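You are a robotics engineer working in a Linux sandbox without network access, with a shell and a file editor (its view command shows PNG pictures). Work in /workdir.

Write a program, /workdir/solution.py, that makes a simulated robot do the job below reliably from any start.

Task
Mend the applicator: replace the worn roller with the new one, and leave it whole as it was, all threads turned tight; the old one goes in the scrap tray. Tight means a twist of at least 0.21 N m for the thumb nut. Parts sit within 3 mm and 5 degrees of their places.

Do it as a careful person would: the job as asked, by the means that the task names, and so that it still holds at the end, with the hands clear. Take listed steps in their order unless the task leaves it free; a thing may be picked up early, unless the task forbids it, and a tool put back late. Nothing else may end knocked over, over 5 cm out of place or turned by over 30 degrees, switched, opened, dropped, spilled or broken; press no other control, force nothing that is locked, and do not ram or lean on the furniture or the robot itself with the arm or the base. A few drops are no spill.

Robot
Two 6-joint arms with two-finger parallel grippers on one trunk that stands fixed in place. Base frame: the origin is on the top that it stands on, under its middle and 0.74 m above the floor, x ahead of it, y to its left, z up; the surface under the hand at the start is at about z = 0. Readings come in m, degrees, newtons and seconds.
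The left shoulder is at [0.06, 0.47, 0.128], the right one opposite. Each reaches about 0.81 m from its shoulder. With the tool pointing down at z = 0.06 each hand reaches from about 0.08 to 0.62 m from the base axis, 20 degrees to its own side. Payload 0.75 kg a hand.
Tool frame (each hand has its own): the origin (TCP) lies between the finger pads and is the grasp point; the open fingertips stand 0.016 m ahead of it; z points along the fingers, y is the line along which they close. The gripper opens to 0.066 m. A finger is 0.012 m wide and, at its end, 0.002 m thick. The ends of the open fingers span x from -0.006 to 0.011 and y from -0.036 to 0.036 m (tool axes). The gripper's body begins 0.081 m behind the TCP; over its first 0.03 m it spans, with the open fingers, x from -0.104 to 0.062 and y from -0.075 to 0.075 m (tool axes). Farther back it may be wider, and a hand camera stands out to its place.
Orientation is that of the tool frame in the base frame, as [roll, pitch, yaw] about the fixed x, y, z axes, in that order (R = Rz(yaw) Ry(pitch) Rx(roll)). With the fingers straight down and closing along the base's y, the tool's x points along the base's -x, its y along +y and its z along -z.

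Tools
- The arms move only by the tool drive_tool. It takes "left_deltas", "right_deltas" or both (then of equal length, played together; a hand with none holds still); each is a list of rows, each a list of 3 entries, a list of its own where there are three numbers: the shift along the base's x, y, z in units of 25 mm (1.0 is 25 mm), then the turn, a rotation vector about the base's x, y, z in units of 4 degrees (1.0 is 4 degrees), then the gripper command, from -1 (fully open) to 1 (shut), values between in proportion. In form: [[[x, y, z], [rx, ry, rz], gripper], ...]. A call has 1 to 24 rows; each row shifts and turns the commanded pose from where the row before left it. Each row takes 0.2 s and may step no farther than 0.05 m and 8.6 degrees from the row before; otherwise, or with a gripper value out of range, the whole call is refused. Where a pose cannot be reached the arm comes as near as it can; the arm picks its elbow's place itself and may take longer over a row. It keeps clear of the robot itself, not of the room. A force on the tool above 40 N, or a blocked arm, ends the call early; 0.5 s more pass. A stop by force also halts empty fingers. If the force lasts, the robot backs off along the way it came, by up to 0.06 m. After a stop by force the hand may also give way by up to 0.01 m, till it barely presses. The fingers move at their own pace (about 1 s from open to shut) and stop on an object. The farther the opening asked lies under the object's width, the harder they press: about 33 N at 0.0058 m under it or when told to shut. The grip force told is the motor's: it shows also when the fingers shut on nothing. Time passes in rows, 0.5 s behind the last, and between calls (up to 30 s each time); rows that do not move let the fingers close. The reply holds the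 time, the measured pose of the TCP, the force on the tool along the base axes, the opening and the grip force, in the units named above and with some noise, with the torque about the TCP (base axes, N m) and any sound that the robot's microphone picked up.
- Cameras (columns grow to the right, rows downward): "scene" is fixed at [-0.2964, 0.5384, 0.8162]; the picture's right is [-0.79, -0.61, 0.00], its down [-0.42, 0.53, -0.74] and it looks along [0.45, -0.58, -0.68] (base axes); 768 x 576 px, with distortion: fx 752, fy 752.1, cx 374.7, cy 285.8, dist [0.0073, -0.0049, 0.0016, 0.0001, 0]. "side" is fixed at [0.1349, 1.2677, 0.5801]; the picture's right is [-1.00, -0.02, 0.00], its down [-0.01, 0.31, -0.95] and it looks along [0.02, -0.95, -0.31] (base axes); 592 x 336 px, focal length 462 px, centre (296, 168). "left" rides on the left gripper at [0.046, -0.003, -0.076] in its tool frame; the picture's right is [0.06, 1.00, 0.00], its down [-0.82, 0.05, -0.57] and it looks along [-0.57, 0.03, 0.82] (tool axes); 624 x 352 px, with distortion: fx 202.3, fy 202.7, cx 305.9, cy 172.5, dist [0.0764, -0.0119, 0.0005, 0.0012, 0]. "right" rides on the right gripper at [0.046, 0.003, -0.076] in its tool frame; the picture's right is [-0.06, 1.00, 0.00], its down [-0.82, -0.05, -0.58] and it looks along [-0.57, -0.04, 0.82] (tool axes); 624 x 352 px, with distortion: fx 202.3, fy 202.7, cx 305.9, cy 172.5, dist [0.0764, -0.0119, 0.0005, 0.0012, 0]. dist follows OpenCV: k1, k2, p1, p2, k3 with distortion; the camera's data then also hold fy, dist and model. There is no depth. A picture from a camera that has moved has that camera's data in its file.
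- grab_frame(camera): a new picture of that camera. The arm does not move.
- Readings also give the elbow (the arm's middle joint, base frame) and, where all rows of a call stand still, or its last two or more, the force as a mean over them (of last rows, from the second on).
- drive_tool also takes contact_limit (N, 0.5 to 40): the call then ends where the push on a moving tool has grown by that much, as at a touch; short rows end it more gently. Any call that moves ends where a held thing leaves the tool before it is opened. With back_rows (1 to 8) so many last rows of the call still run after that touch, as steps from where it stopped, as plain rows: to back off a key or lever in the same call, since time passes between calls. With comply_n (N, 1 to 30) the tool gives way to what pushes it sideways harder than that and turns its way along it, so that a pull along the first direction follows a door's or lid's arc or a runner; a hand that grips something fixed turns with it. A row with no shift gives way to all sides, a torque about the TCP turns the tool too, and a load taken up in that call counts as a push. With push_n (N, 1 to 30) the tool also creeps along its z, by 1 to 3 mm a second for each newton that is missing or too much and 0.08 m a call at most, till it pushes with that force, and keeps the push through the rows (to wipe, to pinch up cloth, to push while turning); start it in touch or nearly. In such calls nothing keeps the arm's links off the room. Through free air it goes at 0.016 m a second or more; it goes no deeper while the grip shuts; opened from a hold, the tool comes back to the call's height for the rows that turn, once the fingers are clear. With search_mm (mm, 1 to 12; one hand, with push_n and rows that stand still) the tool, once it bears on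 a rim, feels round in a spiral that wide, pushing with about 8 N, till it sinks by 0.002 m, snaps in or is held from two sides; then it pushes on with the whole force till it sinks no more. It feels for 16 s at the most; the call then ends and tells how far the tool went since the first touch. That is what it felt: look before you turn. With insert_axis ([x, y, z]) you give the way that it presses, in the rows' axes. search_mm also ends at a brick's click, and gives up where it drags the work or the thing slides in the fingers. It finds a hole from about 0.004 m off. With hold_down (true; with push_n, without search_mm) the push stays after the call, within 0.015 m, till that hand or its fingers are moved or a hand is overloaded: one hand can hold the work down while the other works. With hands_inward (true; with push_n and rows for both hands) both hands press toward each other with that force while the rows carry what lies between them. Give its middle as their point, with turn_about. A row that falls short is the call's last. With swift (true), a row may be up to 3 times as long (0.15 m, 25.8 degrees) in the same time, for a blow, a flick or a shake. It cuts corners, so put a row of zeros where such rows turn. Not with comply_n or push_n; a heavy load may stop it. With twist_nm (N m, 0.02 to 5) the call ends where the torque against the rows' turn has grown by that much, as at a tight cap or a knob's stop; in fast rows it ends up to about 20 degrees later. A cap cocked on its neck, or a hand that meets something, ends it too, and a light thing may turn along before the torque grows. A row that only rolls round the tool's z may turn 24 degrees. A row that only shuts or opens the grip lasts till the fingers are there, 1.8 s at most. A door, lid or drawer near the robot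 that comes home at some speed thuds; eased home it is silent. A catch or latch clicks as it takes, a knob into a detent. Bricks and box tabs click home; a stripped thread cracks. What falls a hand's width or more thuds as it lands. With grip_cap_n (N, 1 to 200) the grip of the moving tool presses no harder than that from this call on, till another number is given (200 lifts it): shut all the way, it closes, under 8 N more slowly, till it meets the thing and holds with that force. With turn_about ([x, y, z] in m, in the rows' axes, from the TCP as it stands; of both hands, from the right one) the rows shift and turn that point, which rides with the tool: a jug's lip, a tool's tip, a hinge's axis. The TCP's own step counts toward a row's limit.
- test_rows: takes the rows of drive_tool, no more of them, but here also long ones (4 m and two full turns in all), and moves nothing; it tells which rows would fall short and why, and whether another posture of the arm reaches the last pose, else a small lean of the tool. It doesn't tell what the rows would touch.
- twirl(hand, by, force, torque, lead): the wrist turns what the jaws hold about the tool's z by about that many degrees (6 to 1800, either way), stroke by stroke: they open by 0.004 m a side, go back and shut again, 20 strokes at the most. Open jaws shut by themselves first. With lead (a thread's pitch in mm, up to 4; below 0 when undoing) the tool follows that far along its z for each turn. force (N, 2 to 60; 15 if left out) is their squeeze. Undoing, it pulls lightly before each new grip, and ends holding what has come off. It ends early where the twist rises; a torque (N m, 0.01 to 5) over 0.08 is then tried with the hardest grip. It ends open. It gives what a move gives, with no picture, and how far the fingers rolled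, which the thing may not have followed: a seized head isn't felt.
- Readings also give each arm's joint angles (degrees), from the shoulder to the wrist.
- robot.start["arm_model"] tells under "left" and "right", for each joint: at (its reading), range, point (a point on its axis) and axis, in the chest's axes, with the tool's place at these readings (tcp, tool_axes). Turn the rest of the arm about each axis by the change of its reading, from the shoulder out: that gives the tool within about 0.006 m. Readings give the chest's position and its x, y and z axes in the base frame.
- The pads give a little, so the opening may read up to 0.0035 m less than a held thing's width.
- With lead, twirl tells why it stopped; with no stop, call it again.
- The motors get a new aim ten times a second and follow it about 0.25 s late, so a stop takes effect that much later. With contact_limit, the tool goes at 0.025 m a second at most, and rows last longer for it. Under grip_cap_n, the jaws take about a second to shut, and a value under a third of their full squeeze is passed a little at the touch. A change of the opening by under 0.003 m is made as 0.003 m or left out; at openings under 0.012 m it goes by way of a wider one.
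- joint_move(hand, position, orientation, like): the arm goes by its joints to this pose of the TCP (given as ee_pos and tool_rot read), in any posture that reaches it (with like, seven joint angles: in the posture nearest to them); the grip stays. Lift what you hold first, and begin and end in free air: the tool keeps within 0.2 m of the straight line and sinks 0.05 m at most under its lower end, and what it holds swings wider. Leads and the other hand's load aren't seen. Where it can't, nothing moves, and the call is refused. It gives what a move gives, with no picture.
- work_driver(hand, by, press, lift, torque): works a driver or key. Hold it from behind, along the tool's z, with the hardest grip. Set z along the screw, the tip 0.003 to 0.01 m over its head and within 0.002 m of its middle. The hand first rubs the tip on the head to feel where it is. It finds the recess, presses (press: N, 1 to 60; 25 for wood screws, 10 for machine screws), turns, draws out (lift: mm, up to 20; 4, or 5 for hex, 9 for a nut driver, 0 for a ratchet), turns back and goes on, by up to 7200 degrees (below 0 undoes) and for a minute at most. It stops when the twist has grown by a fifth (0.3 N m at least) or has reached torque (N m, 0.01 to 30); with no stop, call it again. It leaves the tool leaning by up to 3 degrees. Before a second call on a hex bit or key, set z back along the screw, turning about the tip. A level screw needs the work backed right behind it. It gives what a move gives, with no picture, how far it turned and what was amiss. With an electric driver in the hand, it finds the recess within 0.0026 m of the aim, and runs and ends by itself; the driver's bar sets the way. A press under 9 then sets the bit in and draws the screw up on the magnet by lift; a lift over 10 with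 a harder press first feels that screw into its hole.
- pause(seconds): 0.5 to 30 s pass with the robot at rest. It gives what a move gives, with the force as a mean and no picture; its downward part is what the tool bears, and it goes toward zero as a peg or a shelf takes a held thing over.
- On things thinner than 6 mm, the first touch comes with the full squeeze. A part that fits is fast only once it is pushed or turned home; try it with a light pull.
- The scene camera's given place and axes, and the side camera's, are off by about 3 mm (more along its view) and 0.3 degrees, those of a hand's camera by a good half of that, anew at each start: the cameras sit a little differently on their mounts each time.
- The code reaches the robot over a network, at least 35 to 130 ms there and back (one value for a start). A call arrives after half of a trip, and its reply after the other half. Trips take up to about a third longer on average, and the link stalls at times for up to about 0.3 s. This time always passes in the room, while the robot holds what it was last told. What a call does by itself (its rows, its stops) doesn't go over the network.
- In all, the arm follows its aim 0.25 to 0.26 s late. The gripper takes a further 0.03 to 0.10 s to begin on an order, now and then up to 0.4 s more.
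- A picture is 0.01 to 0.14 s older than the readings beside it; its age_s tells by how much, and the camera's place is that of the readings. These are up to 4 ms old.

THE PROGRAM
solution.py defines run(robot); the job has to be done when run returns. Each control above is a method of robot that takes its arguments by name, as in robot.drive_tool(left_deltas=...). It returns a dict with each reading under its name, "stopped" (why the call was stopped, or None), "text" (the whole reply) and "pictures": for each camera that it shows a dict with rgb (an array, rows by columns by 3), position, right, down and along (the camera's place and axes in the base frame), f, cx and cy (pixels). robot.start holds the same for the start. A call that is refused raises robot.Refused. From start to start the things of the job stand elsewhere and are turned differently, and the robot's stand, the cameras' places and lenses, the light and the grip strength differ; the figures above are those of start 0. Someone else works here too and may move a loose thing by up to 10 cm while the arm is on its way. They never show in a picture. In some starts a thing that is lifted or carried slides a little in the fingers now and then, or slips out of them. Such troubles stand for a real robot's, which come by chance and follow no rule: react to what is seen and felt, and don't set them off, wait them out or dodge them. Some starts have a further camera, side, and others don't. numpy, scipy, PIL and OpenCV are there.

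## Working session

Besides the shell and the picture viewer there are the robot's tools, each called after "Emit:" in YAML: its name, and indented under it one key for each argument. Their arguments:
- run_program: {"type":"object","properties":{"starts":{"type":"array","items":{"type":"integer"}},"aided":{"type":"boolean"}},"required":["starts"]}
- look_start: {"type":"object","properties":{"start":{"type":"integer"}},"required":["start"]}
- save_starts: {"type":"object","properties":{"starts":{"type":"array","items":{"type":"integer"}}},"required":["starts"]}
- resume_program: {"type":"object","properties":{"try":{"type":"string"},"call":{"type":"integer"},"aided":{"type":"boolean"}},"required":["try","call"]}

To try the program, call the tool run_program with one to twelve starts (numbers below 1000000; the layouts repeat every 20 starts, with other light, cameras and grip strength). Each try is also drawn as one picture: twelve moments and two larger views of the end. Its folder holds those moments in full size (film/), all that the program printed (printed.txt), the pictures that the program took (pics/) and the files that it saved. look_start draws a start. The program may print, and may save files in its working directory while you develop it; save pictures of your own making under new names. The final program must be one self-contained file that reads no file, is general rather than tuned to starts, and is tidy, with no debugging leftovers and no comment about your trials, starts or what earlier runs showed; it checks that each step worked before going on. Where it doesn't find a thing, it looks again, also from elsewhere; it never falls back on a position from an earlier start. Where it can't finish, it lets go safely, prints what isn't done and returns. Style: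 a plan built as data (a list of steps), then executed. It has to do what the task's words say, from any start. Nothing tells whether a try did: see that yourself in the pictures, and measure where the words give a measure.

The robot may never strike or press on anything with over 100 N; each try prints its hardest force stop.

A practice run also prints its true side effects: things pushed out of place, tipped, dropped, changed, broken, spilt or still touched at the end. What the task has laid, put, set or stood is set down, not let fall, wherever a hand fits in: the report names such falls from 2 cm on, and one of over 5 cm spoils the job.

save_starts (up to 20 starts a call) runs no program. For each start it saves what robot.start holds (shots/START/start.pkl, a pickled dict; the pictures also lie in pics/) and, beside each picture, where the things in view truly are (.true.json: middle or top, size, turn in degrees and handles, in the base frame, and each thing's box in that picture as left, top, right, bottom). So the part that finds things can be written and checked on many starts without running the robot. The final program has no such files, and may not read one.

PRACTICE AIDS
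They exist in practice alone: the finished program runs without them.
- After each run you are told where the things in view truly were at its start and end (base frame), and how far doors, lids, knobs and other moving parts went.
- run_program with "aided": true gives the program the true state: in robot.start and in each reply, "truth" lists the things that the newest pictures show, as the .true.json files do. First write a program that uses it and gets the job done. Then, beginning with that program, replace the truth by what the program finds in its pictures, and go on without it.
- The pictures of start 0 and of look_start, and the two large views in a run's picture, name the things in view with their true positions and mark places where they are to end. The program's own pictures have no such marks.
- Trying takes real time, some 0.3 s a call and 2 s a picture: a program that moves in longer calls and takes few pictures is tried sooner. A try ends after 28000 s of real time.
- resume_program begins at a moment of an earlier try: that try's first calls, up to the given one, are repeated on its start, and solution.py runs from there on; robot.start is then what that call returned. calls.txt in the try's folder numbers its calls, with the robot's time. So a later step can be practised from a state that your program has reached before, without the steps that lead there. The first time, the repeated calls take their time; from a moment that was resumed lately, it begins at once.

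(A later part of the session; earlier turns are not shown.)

View /workdir/view/z0.png

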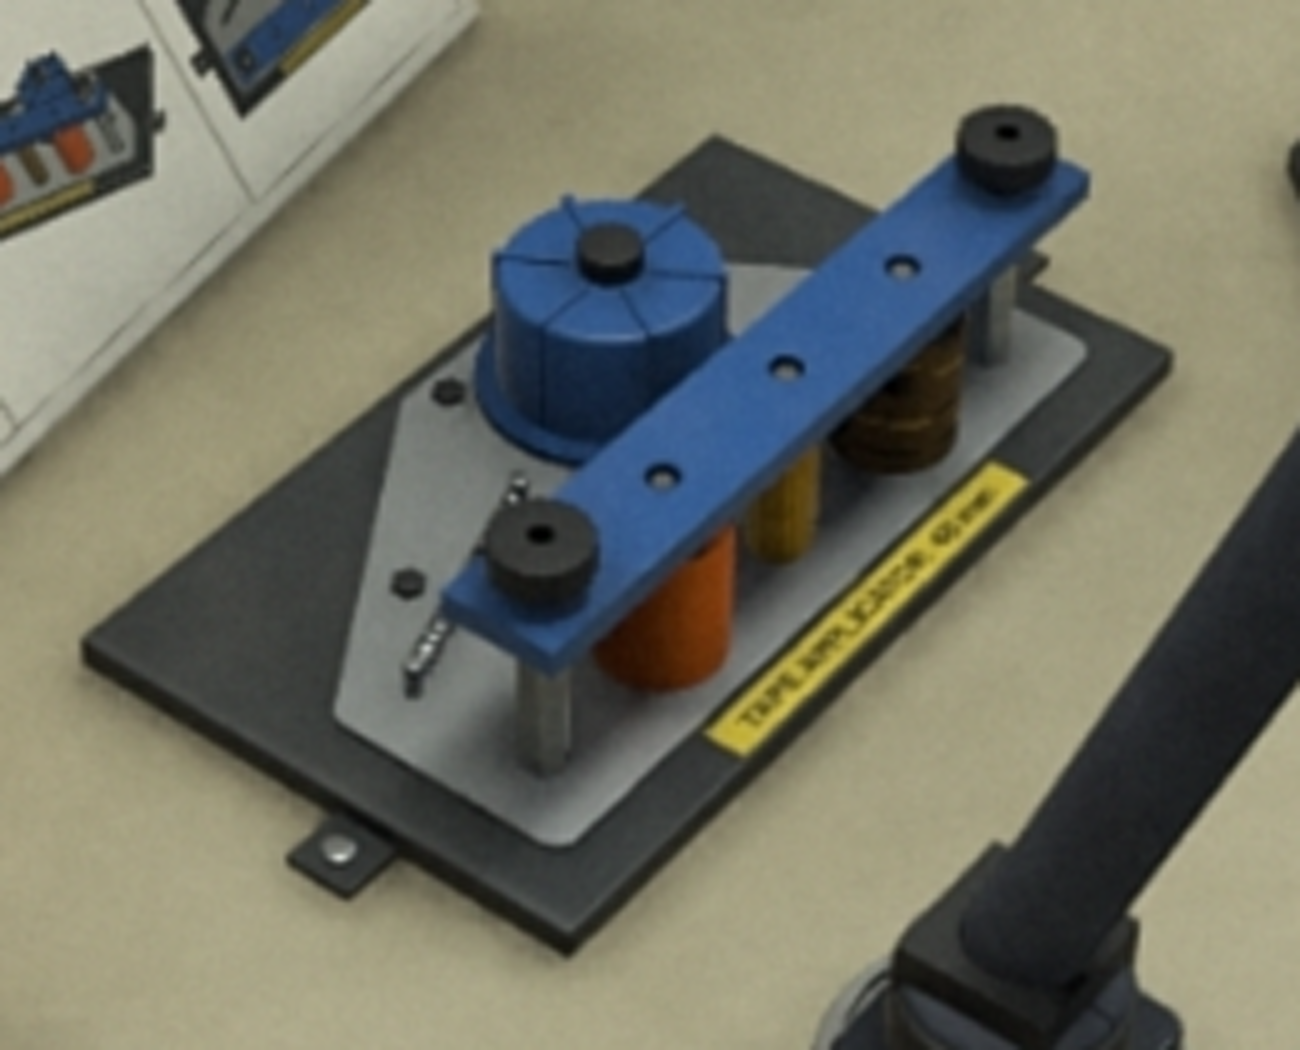

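View /workdir/view/z1.png

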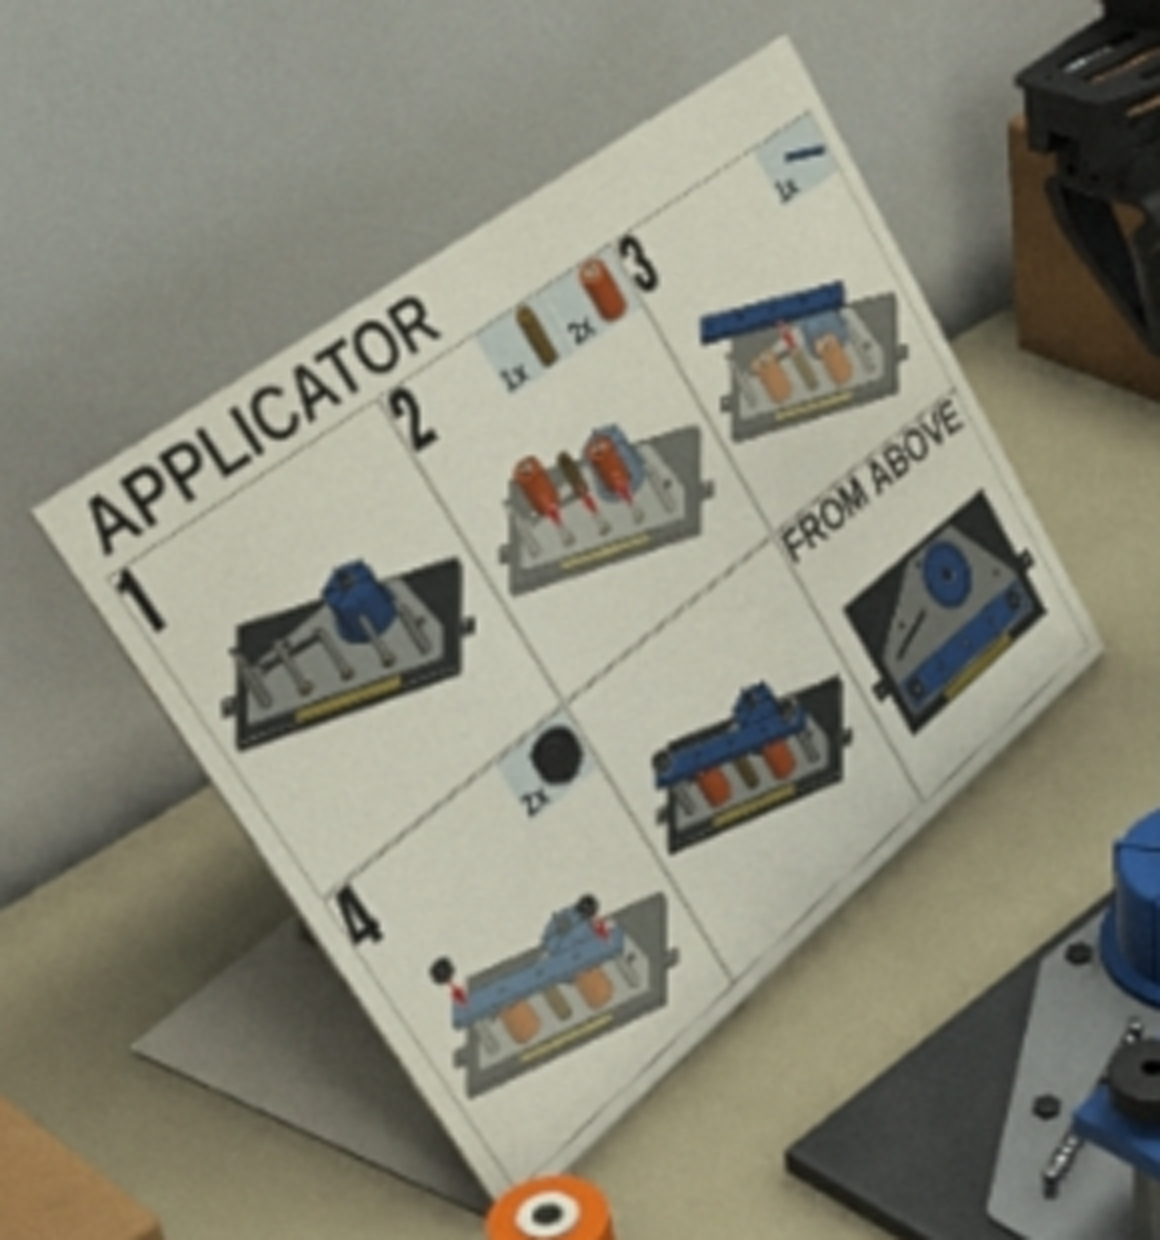

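View /workdir/view/scene0.png

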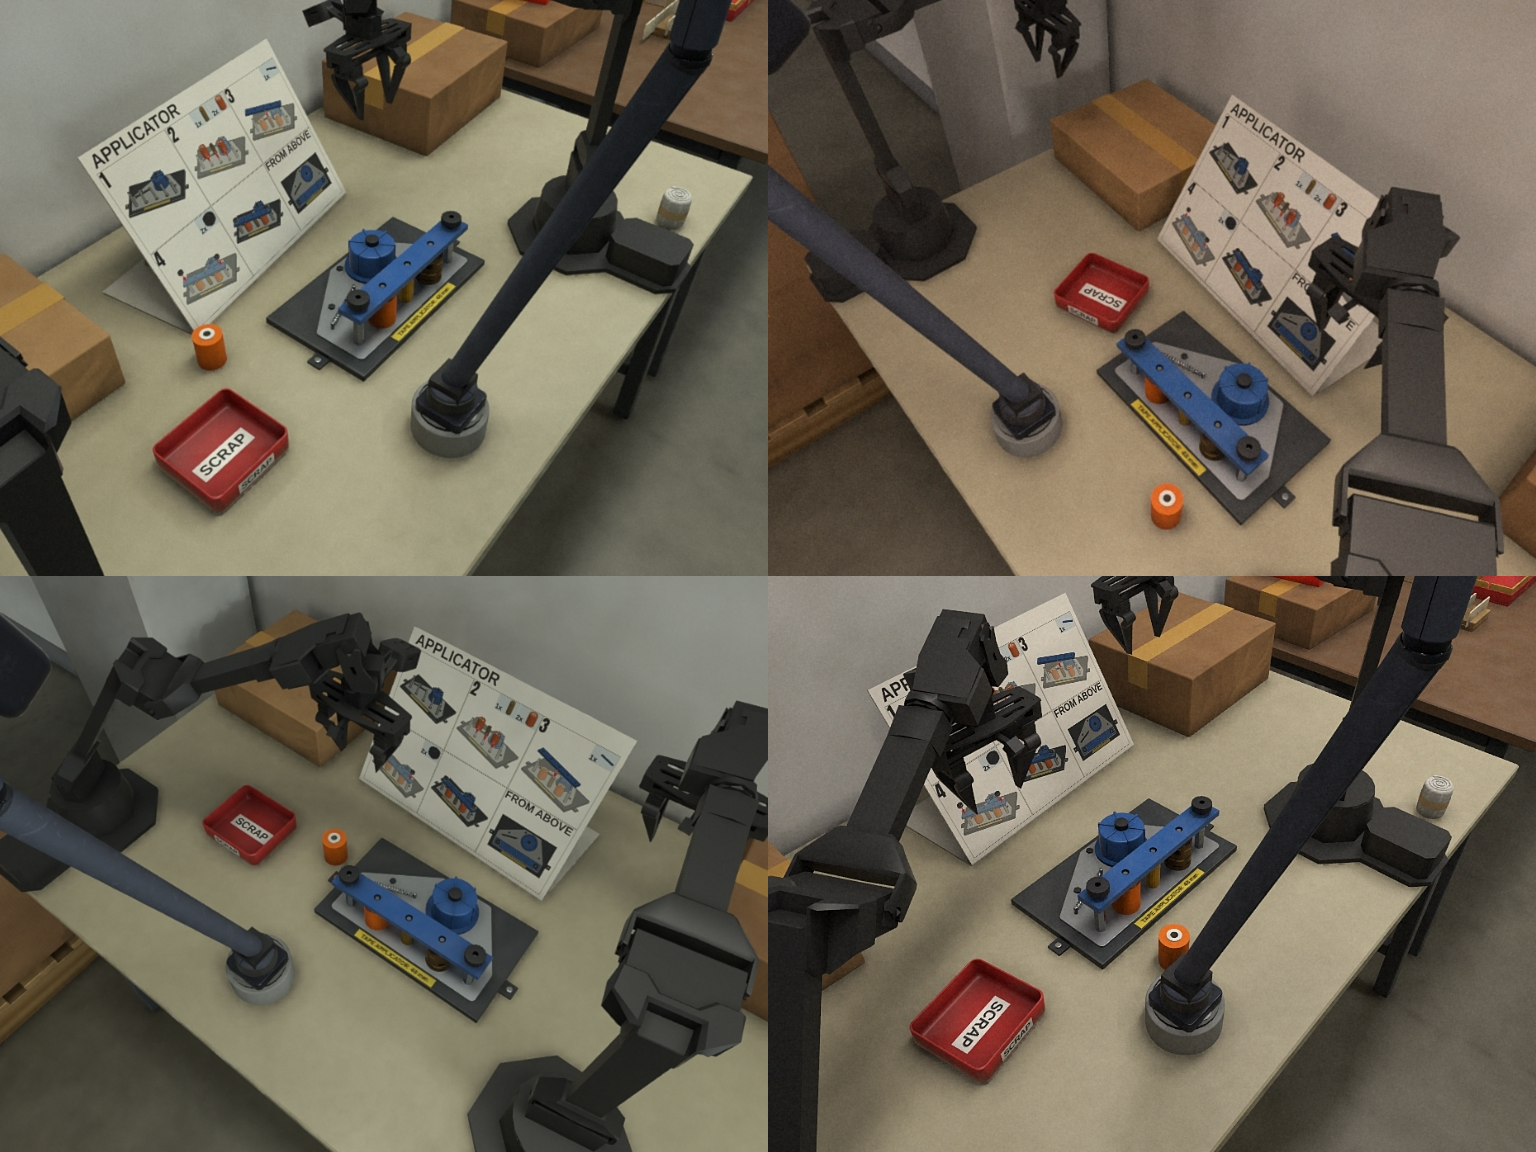

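View /workdir/view/scene1.png

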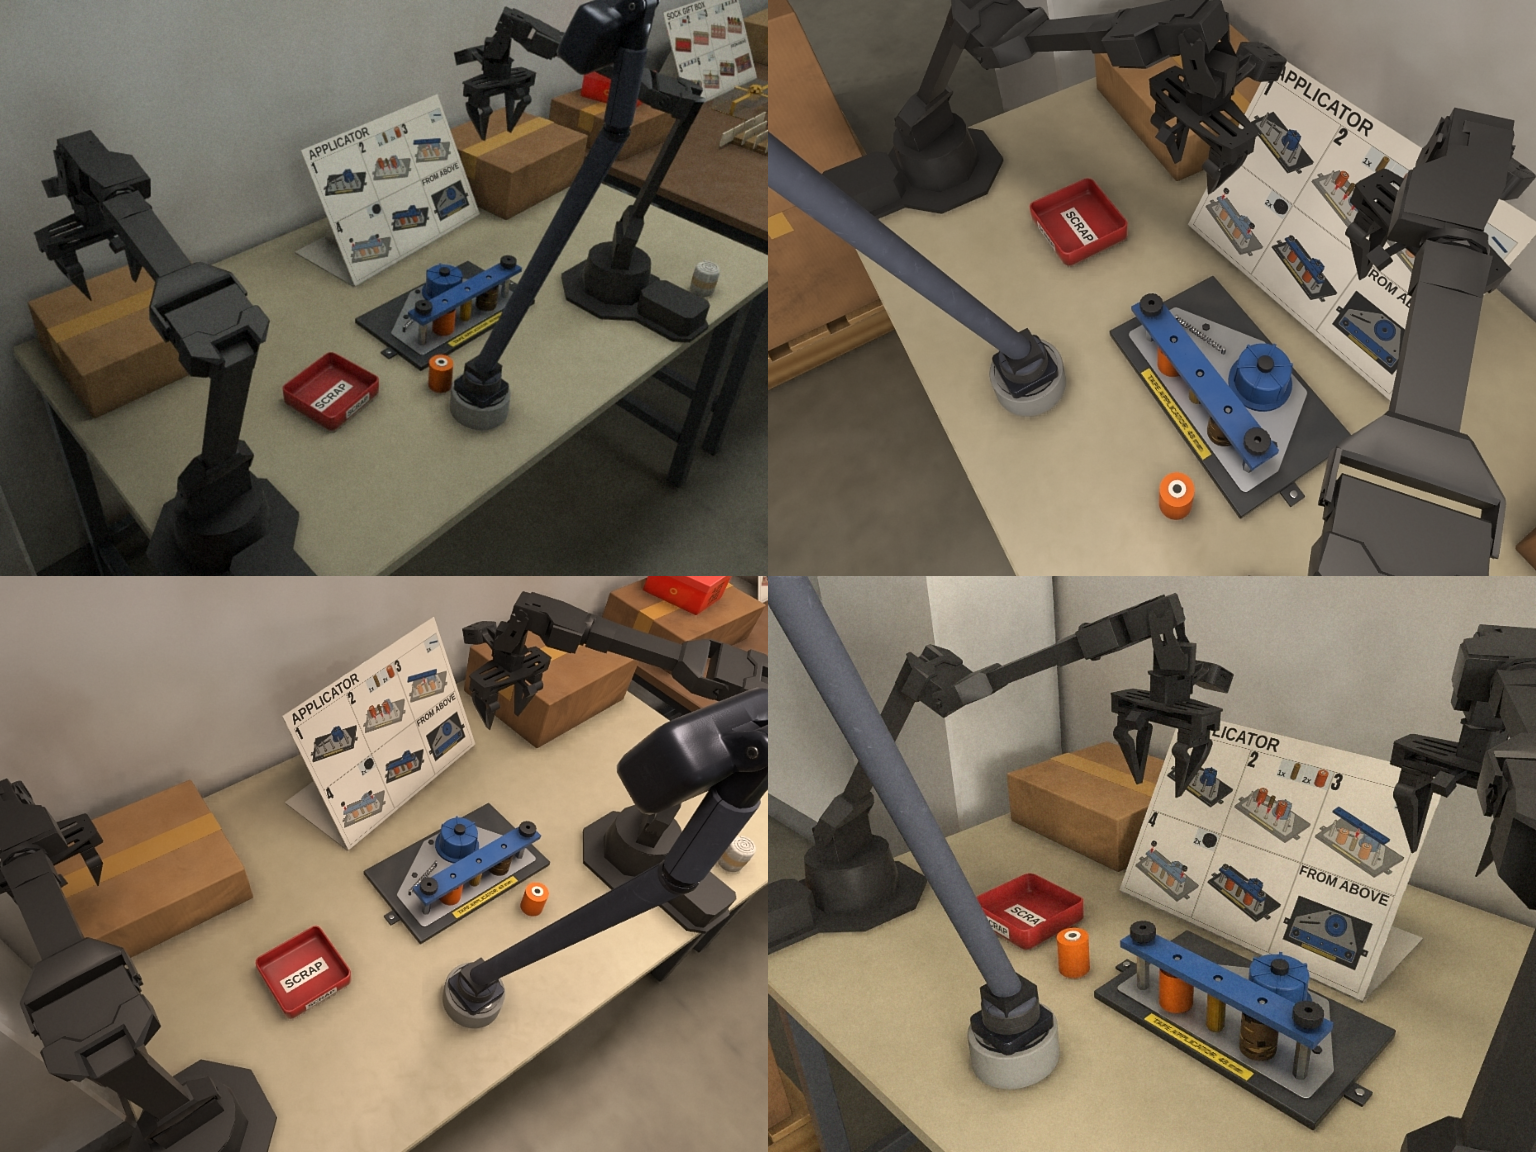

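View /workdir/view/scene2.png

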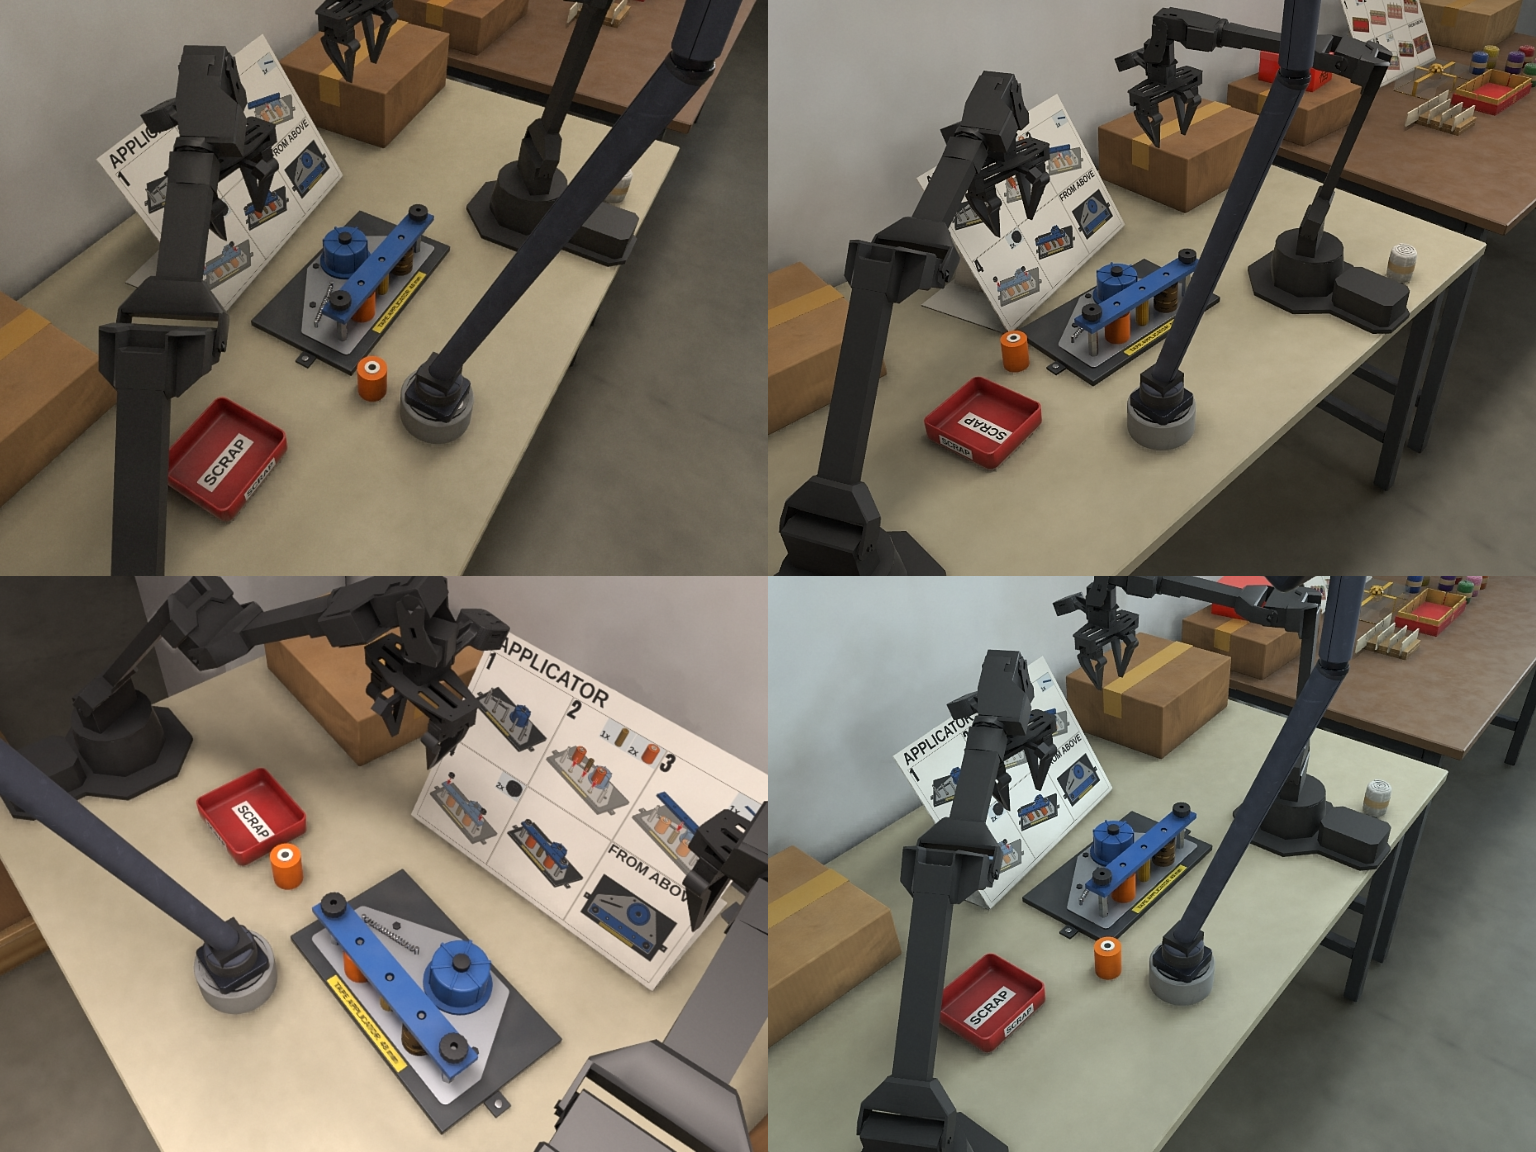

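View /workdir/view/scene3.png

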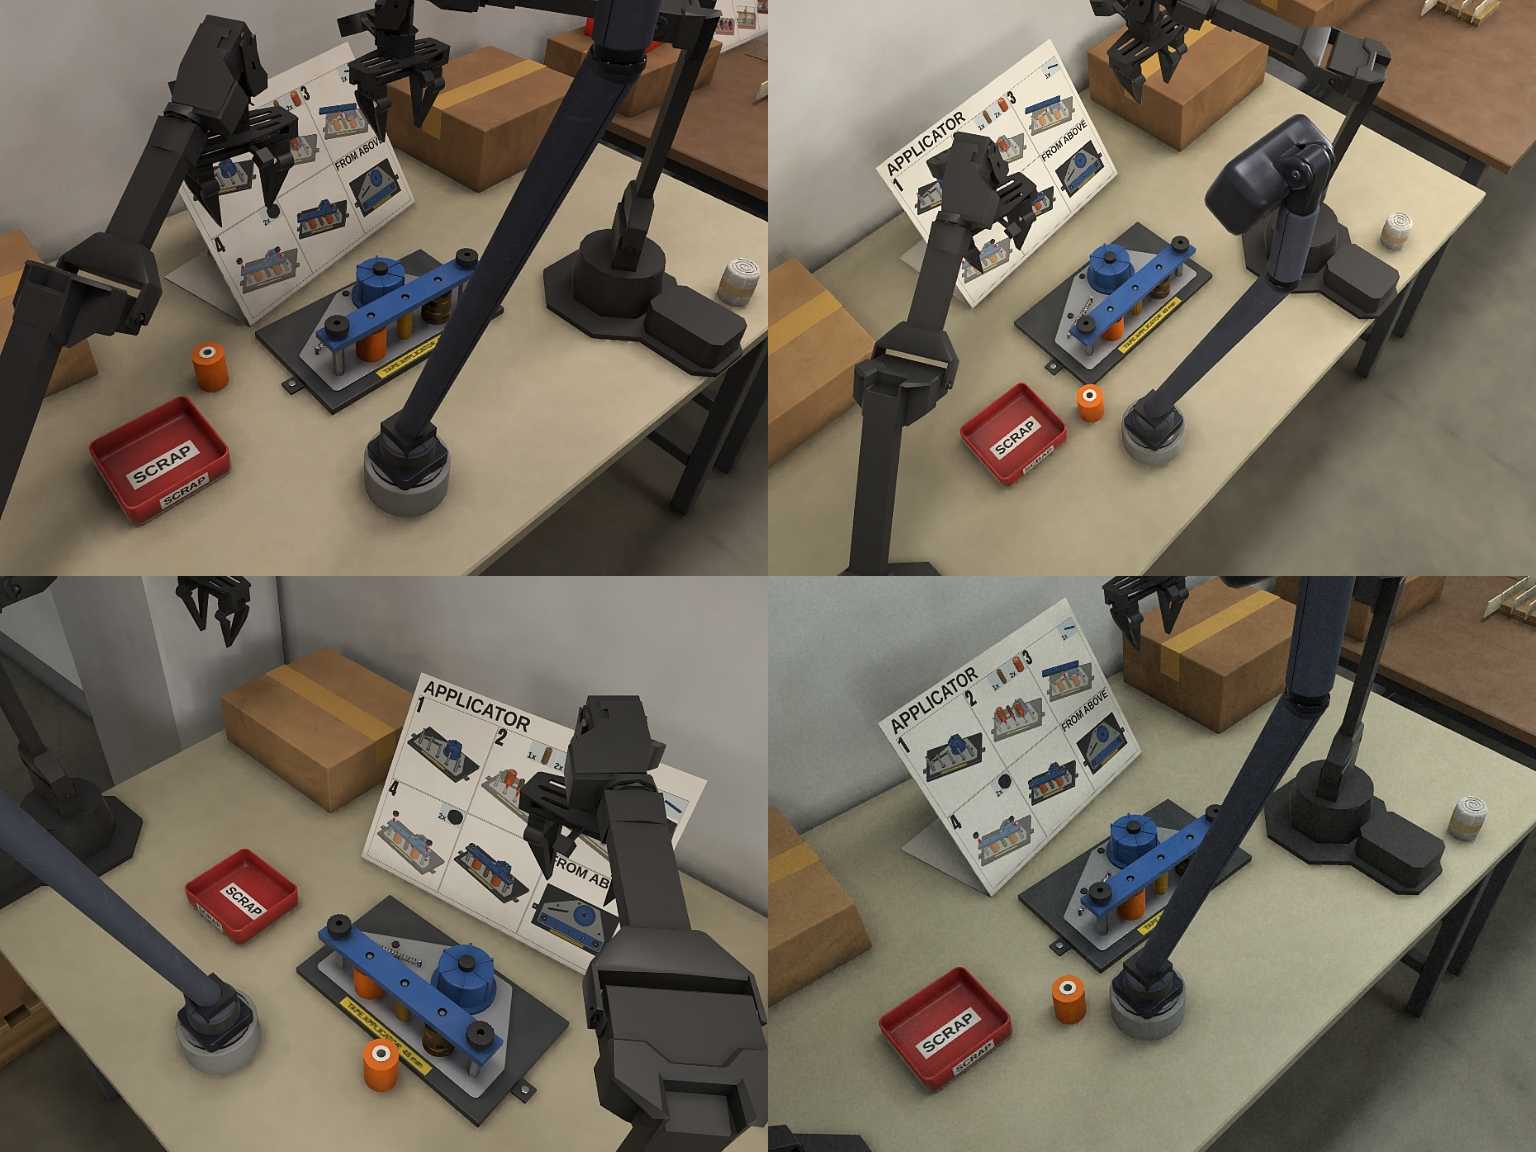

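View /workdir/view/scene4.png

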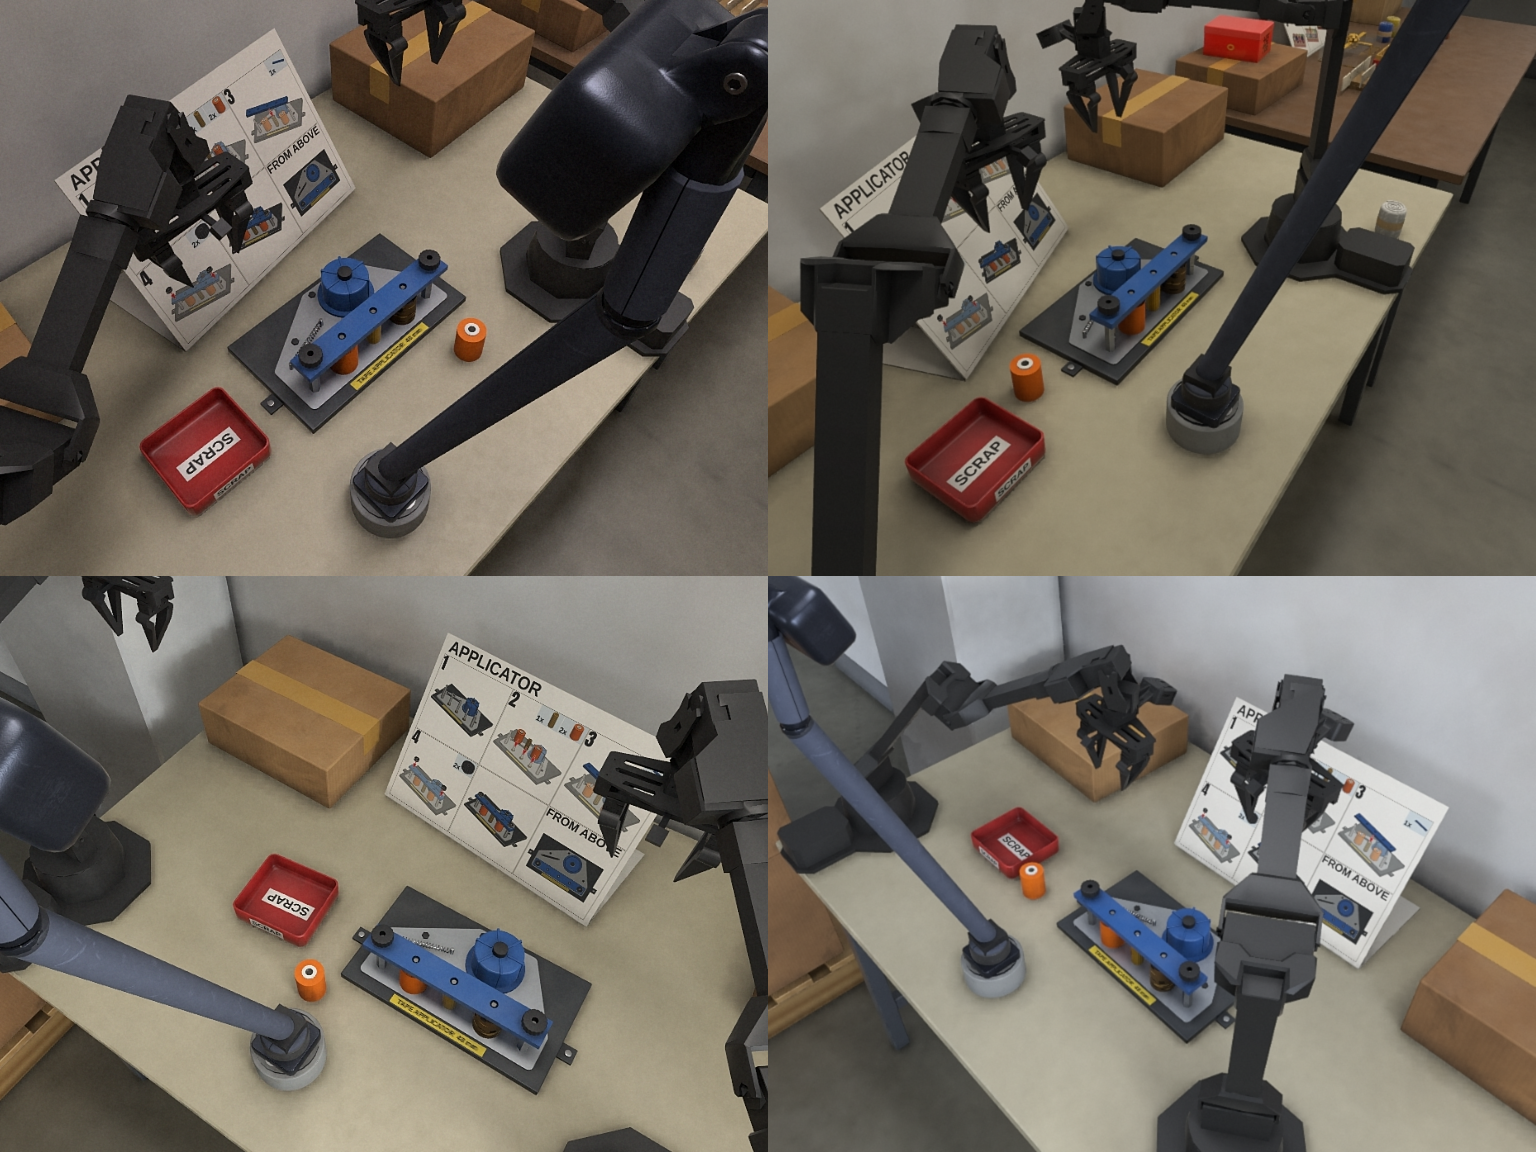

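```bash
cd /workdir; cat > solution.py <<'E'
import numpy as np, pickle, os, sys, time
from scipy.spatial.transform import Rotation as Rot
def rpy(r): return Rot.from_euler('xyz', r, degrees=True)
def down(yaw): return Rot.from_euler('z', yaw, degrees=True)*rpy([180,0,180])
class Arm:
    def __init__(s, robot, hand):
        s.robot=robot; s.hand=hand; s.r=robot.start
        s.p=np.array(s.r[hand+'_ee_pos']); s.R=rpy(s.r[hand+'_tool_rot']); s.g=-1
    def meas(s): return np.array(s.r[s.hand+'_ee_pos']), rpy(s.r[s.hand+'_tool_rot'])
    def go(s,p,R=None,g=None,step=0.02,tail=1,**kw):
        R=s.R if R is None else R
        if g is not None: s.g=g
        d=np.array(p)-s.p; w=(R*s.R.inv()).as_rotvec(degrees=True)
        n=int(max(1,np.ceil(np.linalg.norm(d)/step),np.ceil(np.linalg.norm(w)/8)))
        rows=[[(d/n/0.025).tolist(),(w/n/4).tolist(),s.g]]*n+[[[0,0,0],[0,0,0],s.g]]*tail
        s.r=s.robot.drive_tool(**{s.hand+'_deltas':rows},**kw)
        s.p=np.array(p,float); s.R=R
        mp,mR=s.meas()
        print('cmd',np.round(p,4),'err mm',np.round((mp-s.p)*1000,1),'rot',np.round((mR*s.R.inv()).as_rotvec(degrees=True),2),'F',s.r[s.hand+'_force'],'T',s.r[s.hand+'_wrist_torque'],'j',s.r[s.hand+'_joint angles'],s.r['stopped'],'t',s.r['clock'],list(s.r['pictures']))
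        return s.r
def run(robot):
    print(os.getcwd(), os.listdir('.'), os.path.exists('/workdir/shots'), sys.version)
    print([m for m in dir(robot) if not m.startswith('_')])
    a=Arm(robot,'right'); log=[]
    def snap(c='right'):
        r=robot.grab_frame(camera=c); log.append(r); return r
    a.go([0.2,-0.2,0.25],down(0)); print(a.r['text'])
    a.go([0.18,-0.15,0.20]); r=snap(); print(r['text']); print(r.keys())
    a.go([0.18,-0.15,0.20]); a.go([0.18,-0.15,0.20])
    for d in [1,2,3,4,5,4,3,2,1,0]:
        a.go([0.18+d*0.001,-0.15,0.20])
    for d in [1,2,3,4,5,4,3,2,1,0]:
        a.go([0.18,-0.15+d*0.001,0.20])
    a.go([0.18,-0.15,0.15]); snap()
    a.go([0.18,-0.035,0.15]); snap()
    a.go([0.18,-0.265,0.15]); snap()
    a.go([0.18,-0.265,0.15],down(90)); snap()
    a.go([0.18,-0.15,0.15]); snap()
    a.go([0.18,-0.15,0.12]); snap()
    a.go([0.18,-0.15,0.15]); 
    a.go([0.18,-0.035,0.15]); snap()
    snap('scene')
    pickle.dump(log,open('log.pkl','wb'))
E
```

```text
(no output)
```

Emit:
run_program:
  starts: [0]
  aided: true

```text
start 0: the program ran to its end; ended at 44 s after 41 calls; force stops 0; side effects: none; picture: runs/002_start0/film.png
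truly, at the start (base frame, m): side plate middle [0.18, -0.15, 0.083], turned -90.0 degrees; roller middle [0.18, -0.09, 0.047], turned -90.0 degrees; brass guide middle [0.18, -0.15, 0.047], turned -90.0 degrees; roller middle [0.332, 0.112, 0.028], turned 179.0 degrees; thumb nut middle [0.18, -0.035, 0.097], turned -90.0 degrees; thumb nut middle [0.18, -0.265, 0.097], turned -90.0 degrees; worn roller middle [0.18, -0.21, 0.047], turned -90.0 degrees; scrap tray top [0.2, 0.215, 0.004], turned -90.0 degrees; taped stock carton middle [0.53, 0.36, 0.05], turned -92.0 degrees; leaflet middle [0.507, -0.101, 0.133], turned -82.0 degrees; scrap tray middle [0.2, 0.215, 0.018], turned -90.0 degrees
truly, at the end (base frame, m): side plate middle [0.18, -0.15, 0.083], turned -90.0 degrees; roller middle [0.18, -0.09, 0.047], turned -90.0 degrees; brass guide middle [0.18, -0.15, 0.047], turned -90.0 degrees; roller middle [0.332, 0.112, 0.028], turned 179.0 degrees; thumb nut middle [0.18, -0.035, 0.097], turned -90.0 degrees; thumb nut middle [0.18, -0.265, 0.097], turned -90.0 degrees; worn roller middle [0.18, -0.21, 0.047], turned -90.0 degrees; scrap tray top [0.2, 0.215, 0.004], turned -90.0 degrees; taped stock carton middle [0.53, 0.36, 0.05], turned -92.0 degrees; scrap tray middle [0.2, 0.215, 0.018], turned -90.0 degrees; leaflet middle [0.507, -0.101, 0.133], turned -82.0 degrees
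.3, -3.9, -1.2] T [0.06, 0.04, 0.0] j [69.7, -2.8, 0.0, 98.7, -0.2, 84.3, 69.7] None t 20.7 []
cmd [ 0.18  -0.145  0.2  ] err mm [-0.7 -2.8 -0.5] rot [-0.2 -0.1 -0. ] F [-1.5, -4.4, -2.1] T [0.01, 0.01, -0.02] j [69.8, -2.6, 0.0, 98.6, -0.2, 84.3, 69.7] None t 21.7 []
cmd [ 0.18  -0.146  0.2  ] err mm [-0.6 -1.7 -0.4] rot [-0.2 -0.1 -0. ] F [-1.1, -3.7, -1.1] T [0.04, 0.01, -0.01] j [69.8, -2.6, 0.0, 98.5, -0.2, 84.3, 69.7] None t 22.8 []
cmd [ 0.18  -0.147  0.2  ] err mm [-0.6 -0.6 -0.4] rot [-0.2 -0.2 -0. ] F [-0.4, -1.8, 0.0] T [-0.03, 0.02, -0.01] j [69.8, -2.6, 0.0, 98.5, -0.2, 84.3, 69.7] None t 23.8 []
cmd [ 0.18  -0.148  0.2  ] err mm [-0.6  0.4 -0.4] rot [-0.2 -0.2 -0. ] F [0.8, 0.7, 0.4] T [-0.06, 0.05, 0.0] j [69.8, -2.6, 0.0, 98.5, -0.2, 84.3, 69.7] None t 24.8 []
cmd [ 0.18  -0.149  0.2  ] err mm [-0.7  1.1 -0.7] rot [-0.3 -0.1 -0. ] F [1.4, 2.4, 1.6] T [-0.08, 0.06, -0.02] j [69.8, -2.6, 0.0, 98.6, -0.2, 84.2, 69.7] None t 25.9 []
cmd [ 0.18 -0.15  0.2 ] err mm [-0.6  1.  -1.8] rot [-0.5 -0.1 -0. ] F [2.2, 4.9, 1.5] T [-0.01, 0.03, -0.01] j [69.7, -2.6, 0.0, 98.8, -0.2, 84.2, 69.7] None t 26.9 []
cmd [ 0.18 -0.15  0.15] err mm [-0.1 -1.2  4.5] rot [ 0.2 -0.5  0. ] F [1.1, 0.3, 2.0] T [-0.14, 0.1, -0.01] j [69.6, -2.0, 0.0, 106.7, -0.4, 75.0, 69.6] None t 28.3 []
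cmd [ 0.18  -0.035  0.15 ] err mm [ 2.3 -2.8 -1.2] rot [-0.3 -0.4 -0. ] F [-2.1, -5.2, -1.7] T [0.16, 0.0, 0.0] j [74.4, 18.8, 0.0, 79.6, -0.4, 81.8, 74.4] None t 30.5 []
cmd [ 0.18  -0.265  0.15 ] err mm [-0.4  0.3  0.5] rot [-0.2 -0.5 -0. ] F [1.4, 3.6, 1.4] T [0.01, -0.08, -0.01] j [60.2, -21.0, 0.0, 126.3, -0.5, 74.6, 60.3] None t 33.9 []
cmd [ 0.18  -0.265  0.15 ] err mm [-0.9 -1.7  1.1] rot [ 0.2  0.7 -0.2] F [-0.5, -0.9, -1.7] T [0.11, -0.14, 0.04] j [59.0, -21.2, 0.0, 126.4, 0.7, 75.1, -31.0] None t 37.2 []
cmd [ 0.18 -0.15  0.15] err mm [ 0.2 -1.2  1.8] rot [ 0.   0.8 -0.3] F [-1.7, -2.7, -1.7] T [0.11, -0.09, 0.02] j [68.9, -1.5, 0.0, 106.5, 0.8, 75.2, -21.1] None t 39.4 []
cmd [ 0.18 -0.15  0.12] err mm [0.9 0.5 4. ] rot [ 0.4  0.7 -0.3] F [0.0, 0.9, 1.9] T [-0.12, 0.05, 0.0] j [68.9, 0.3, 0.0, 110.1, 0.8, 69.6, -21.1] None t 40.8 []
cmd [ 0.18 -0.15  0.15] err mm [-0.6 -2.4 -6.4] rot [-1.    1.2  -0.21] F [0.1, 0.1, -2.9] T [0.1, -0.09, 0.02] j [68.9, -0.6, 0.0, 107.1, 0.8, 74.9, -21.1] None t 42.1 []
cmd [ 0.18  -0.035  0.15 ] err mm [-1.  -1.2 -2. ] rot [-0.1  0.9 -0.2] F [-1.9, -5.9, -1.1] T [0.17, -0.04, 0.02] j [74.3, 19.1, 0.0, 79.4, 0.8, 81.9, -15.6] None t 44.1 []
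```

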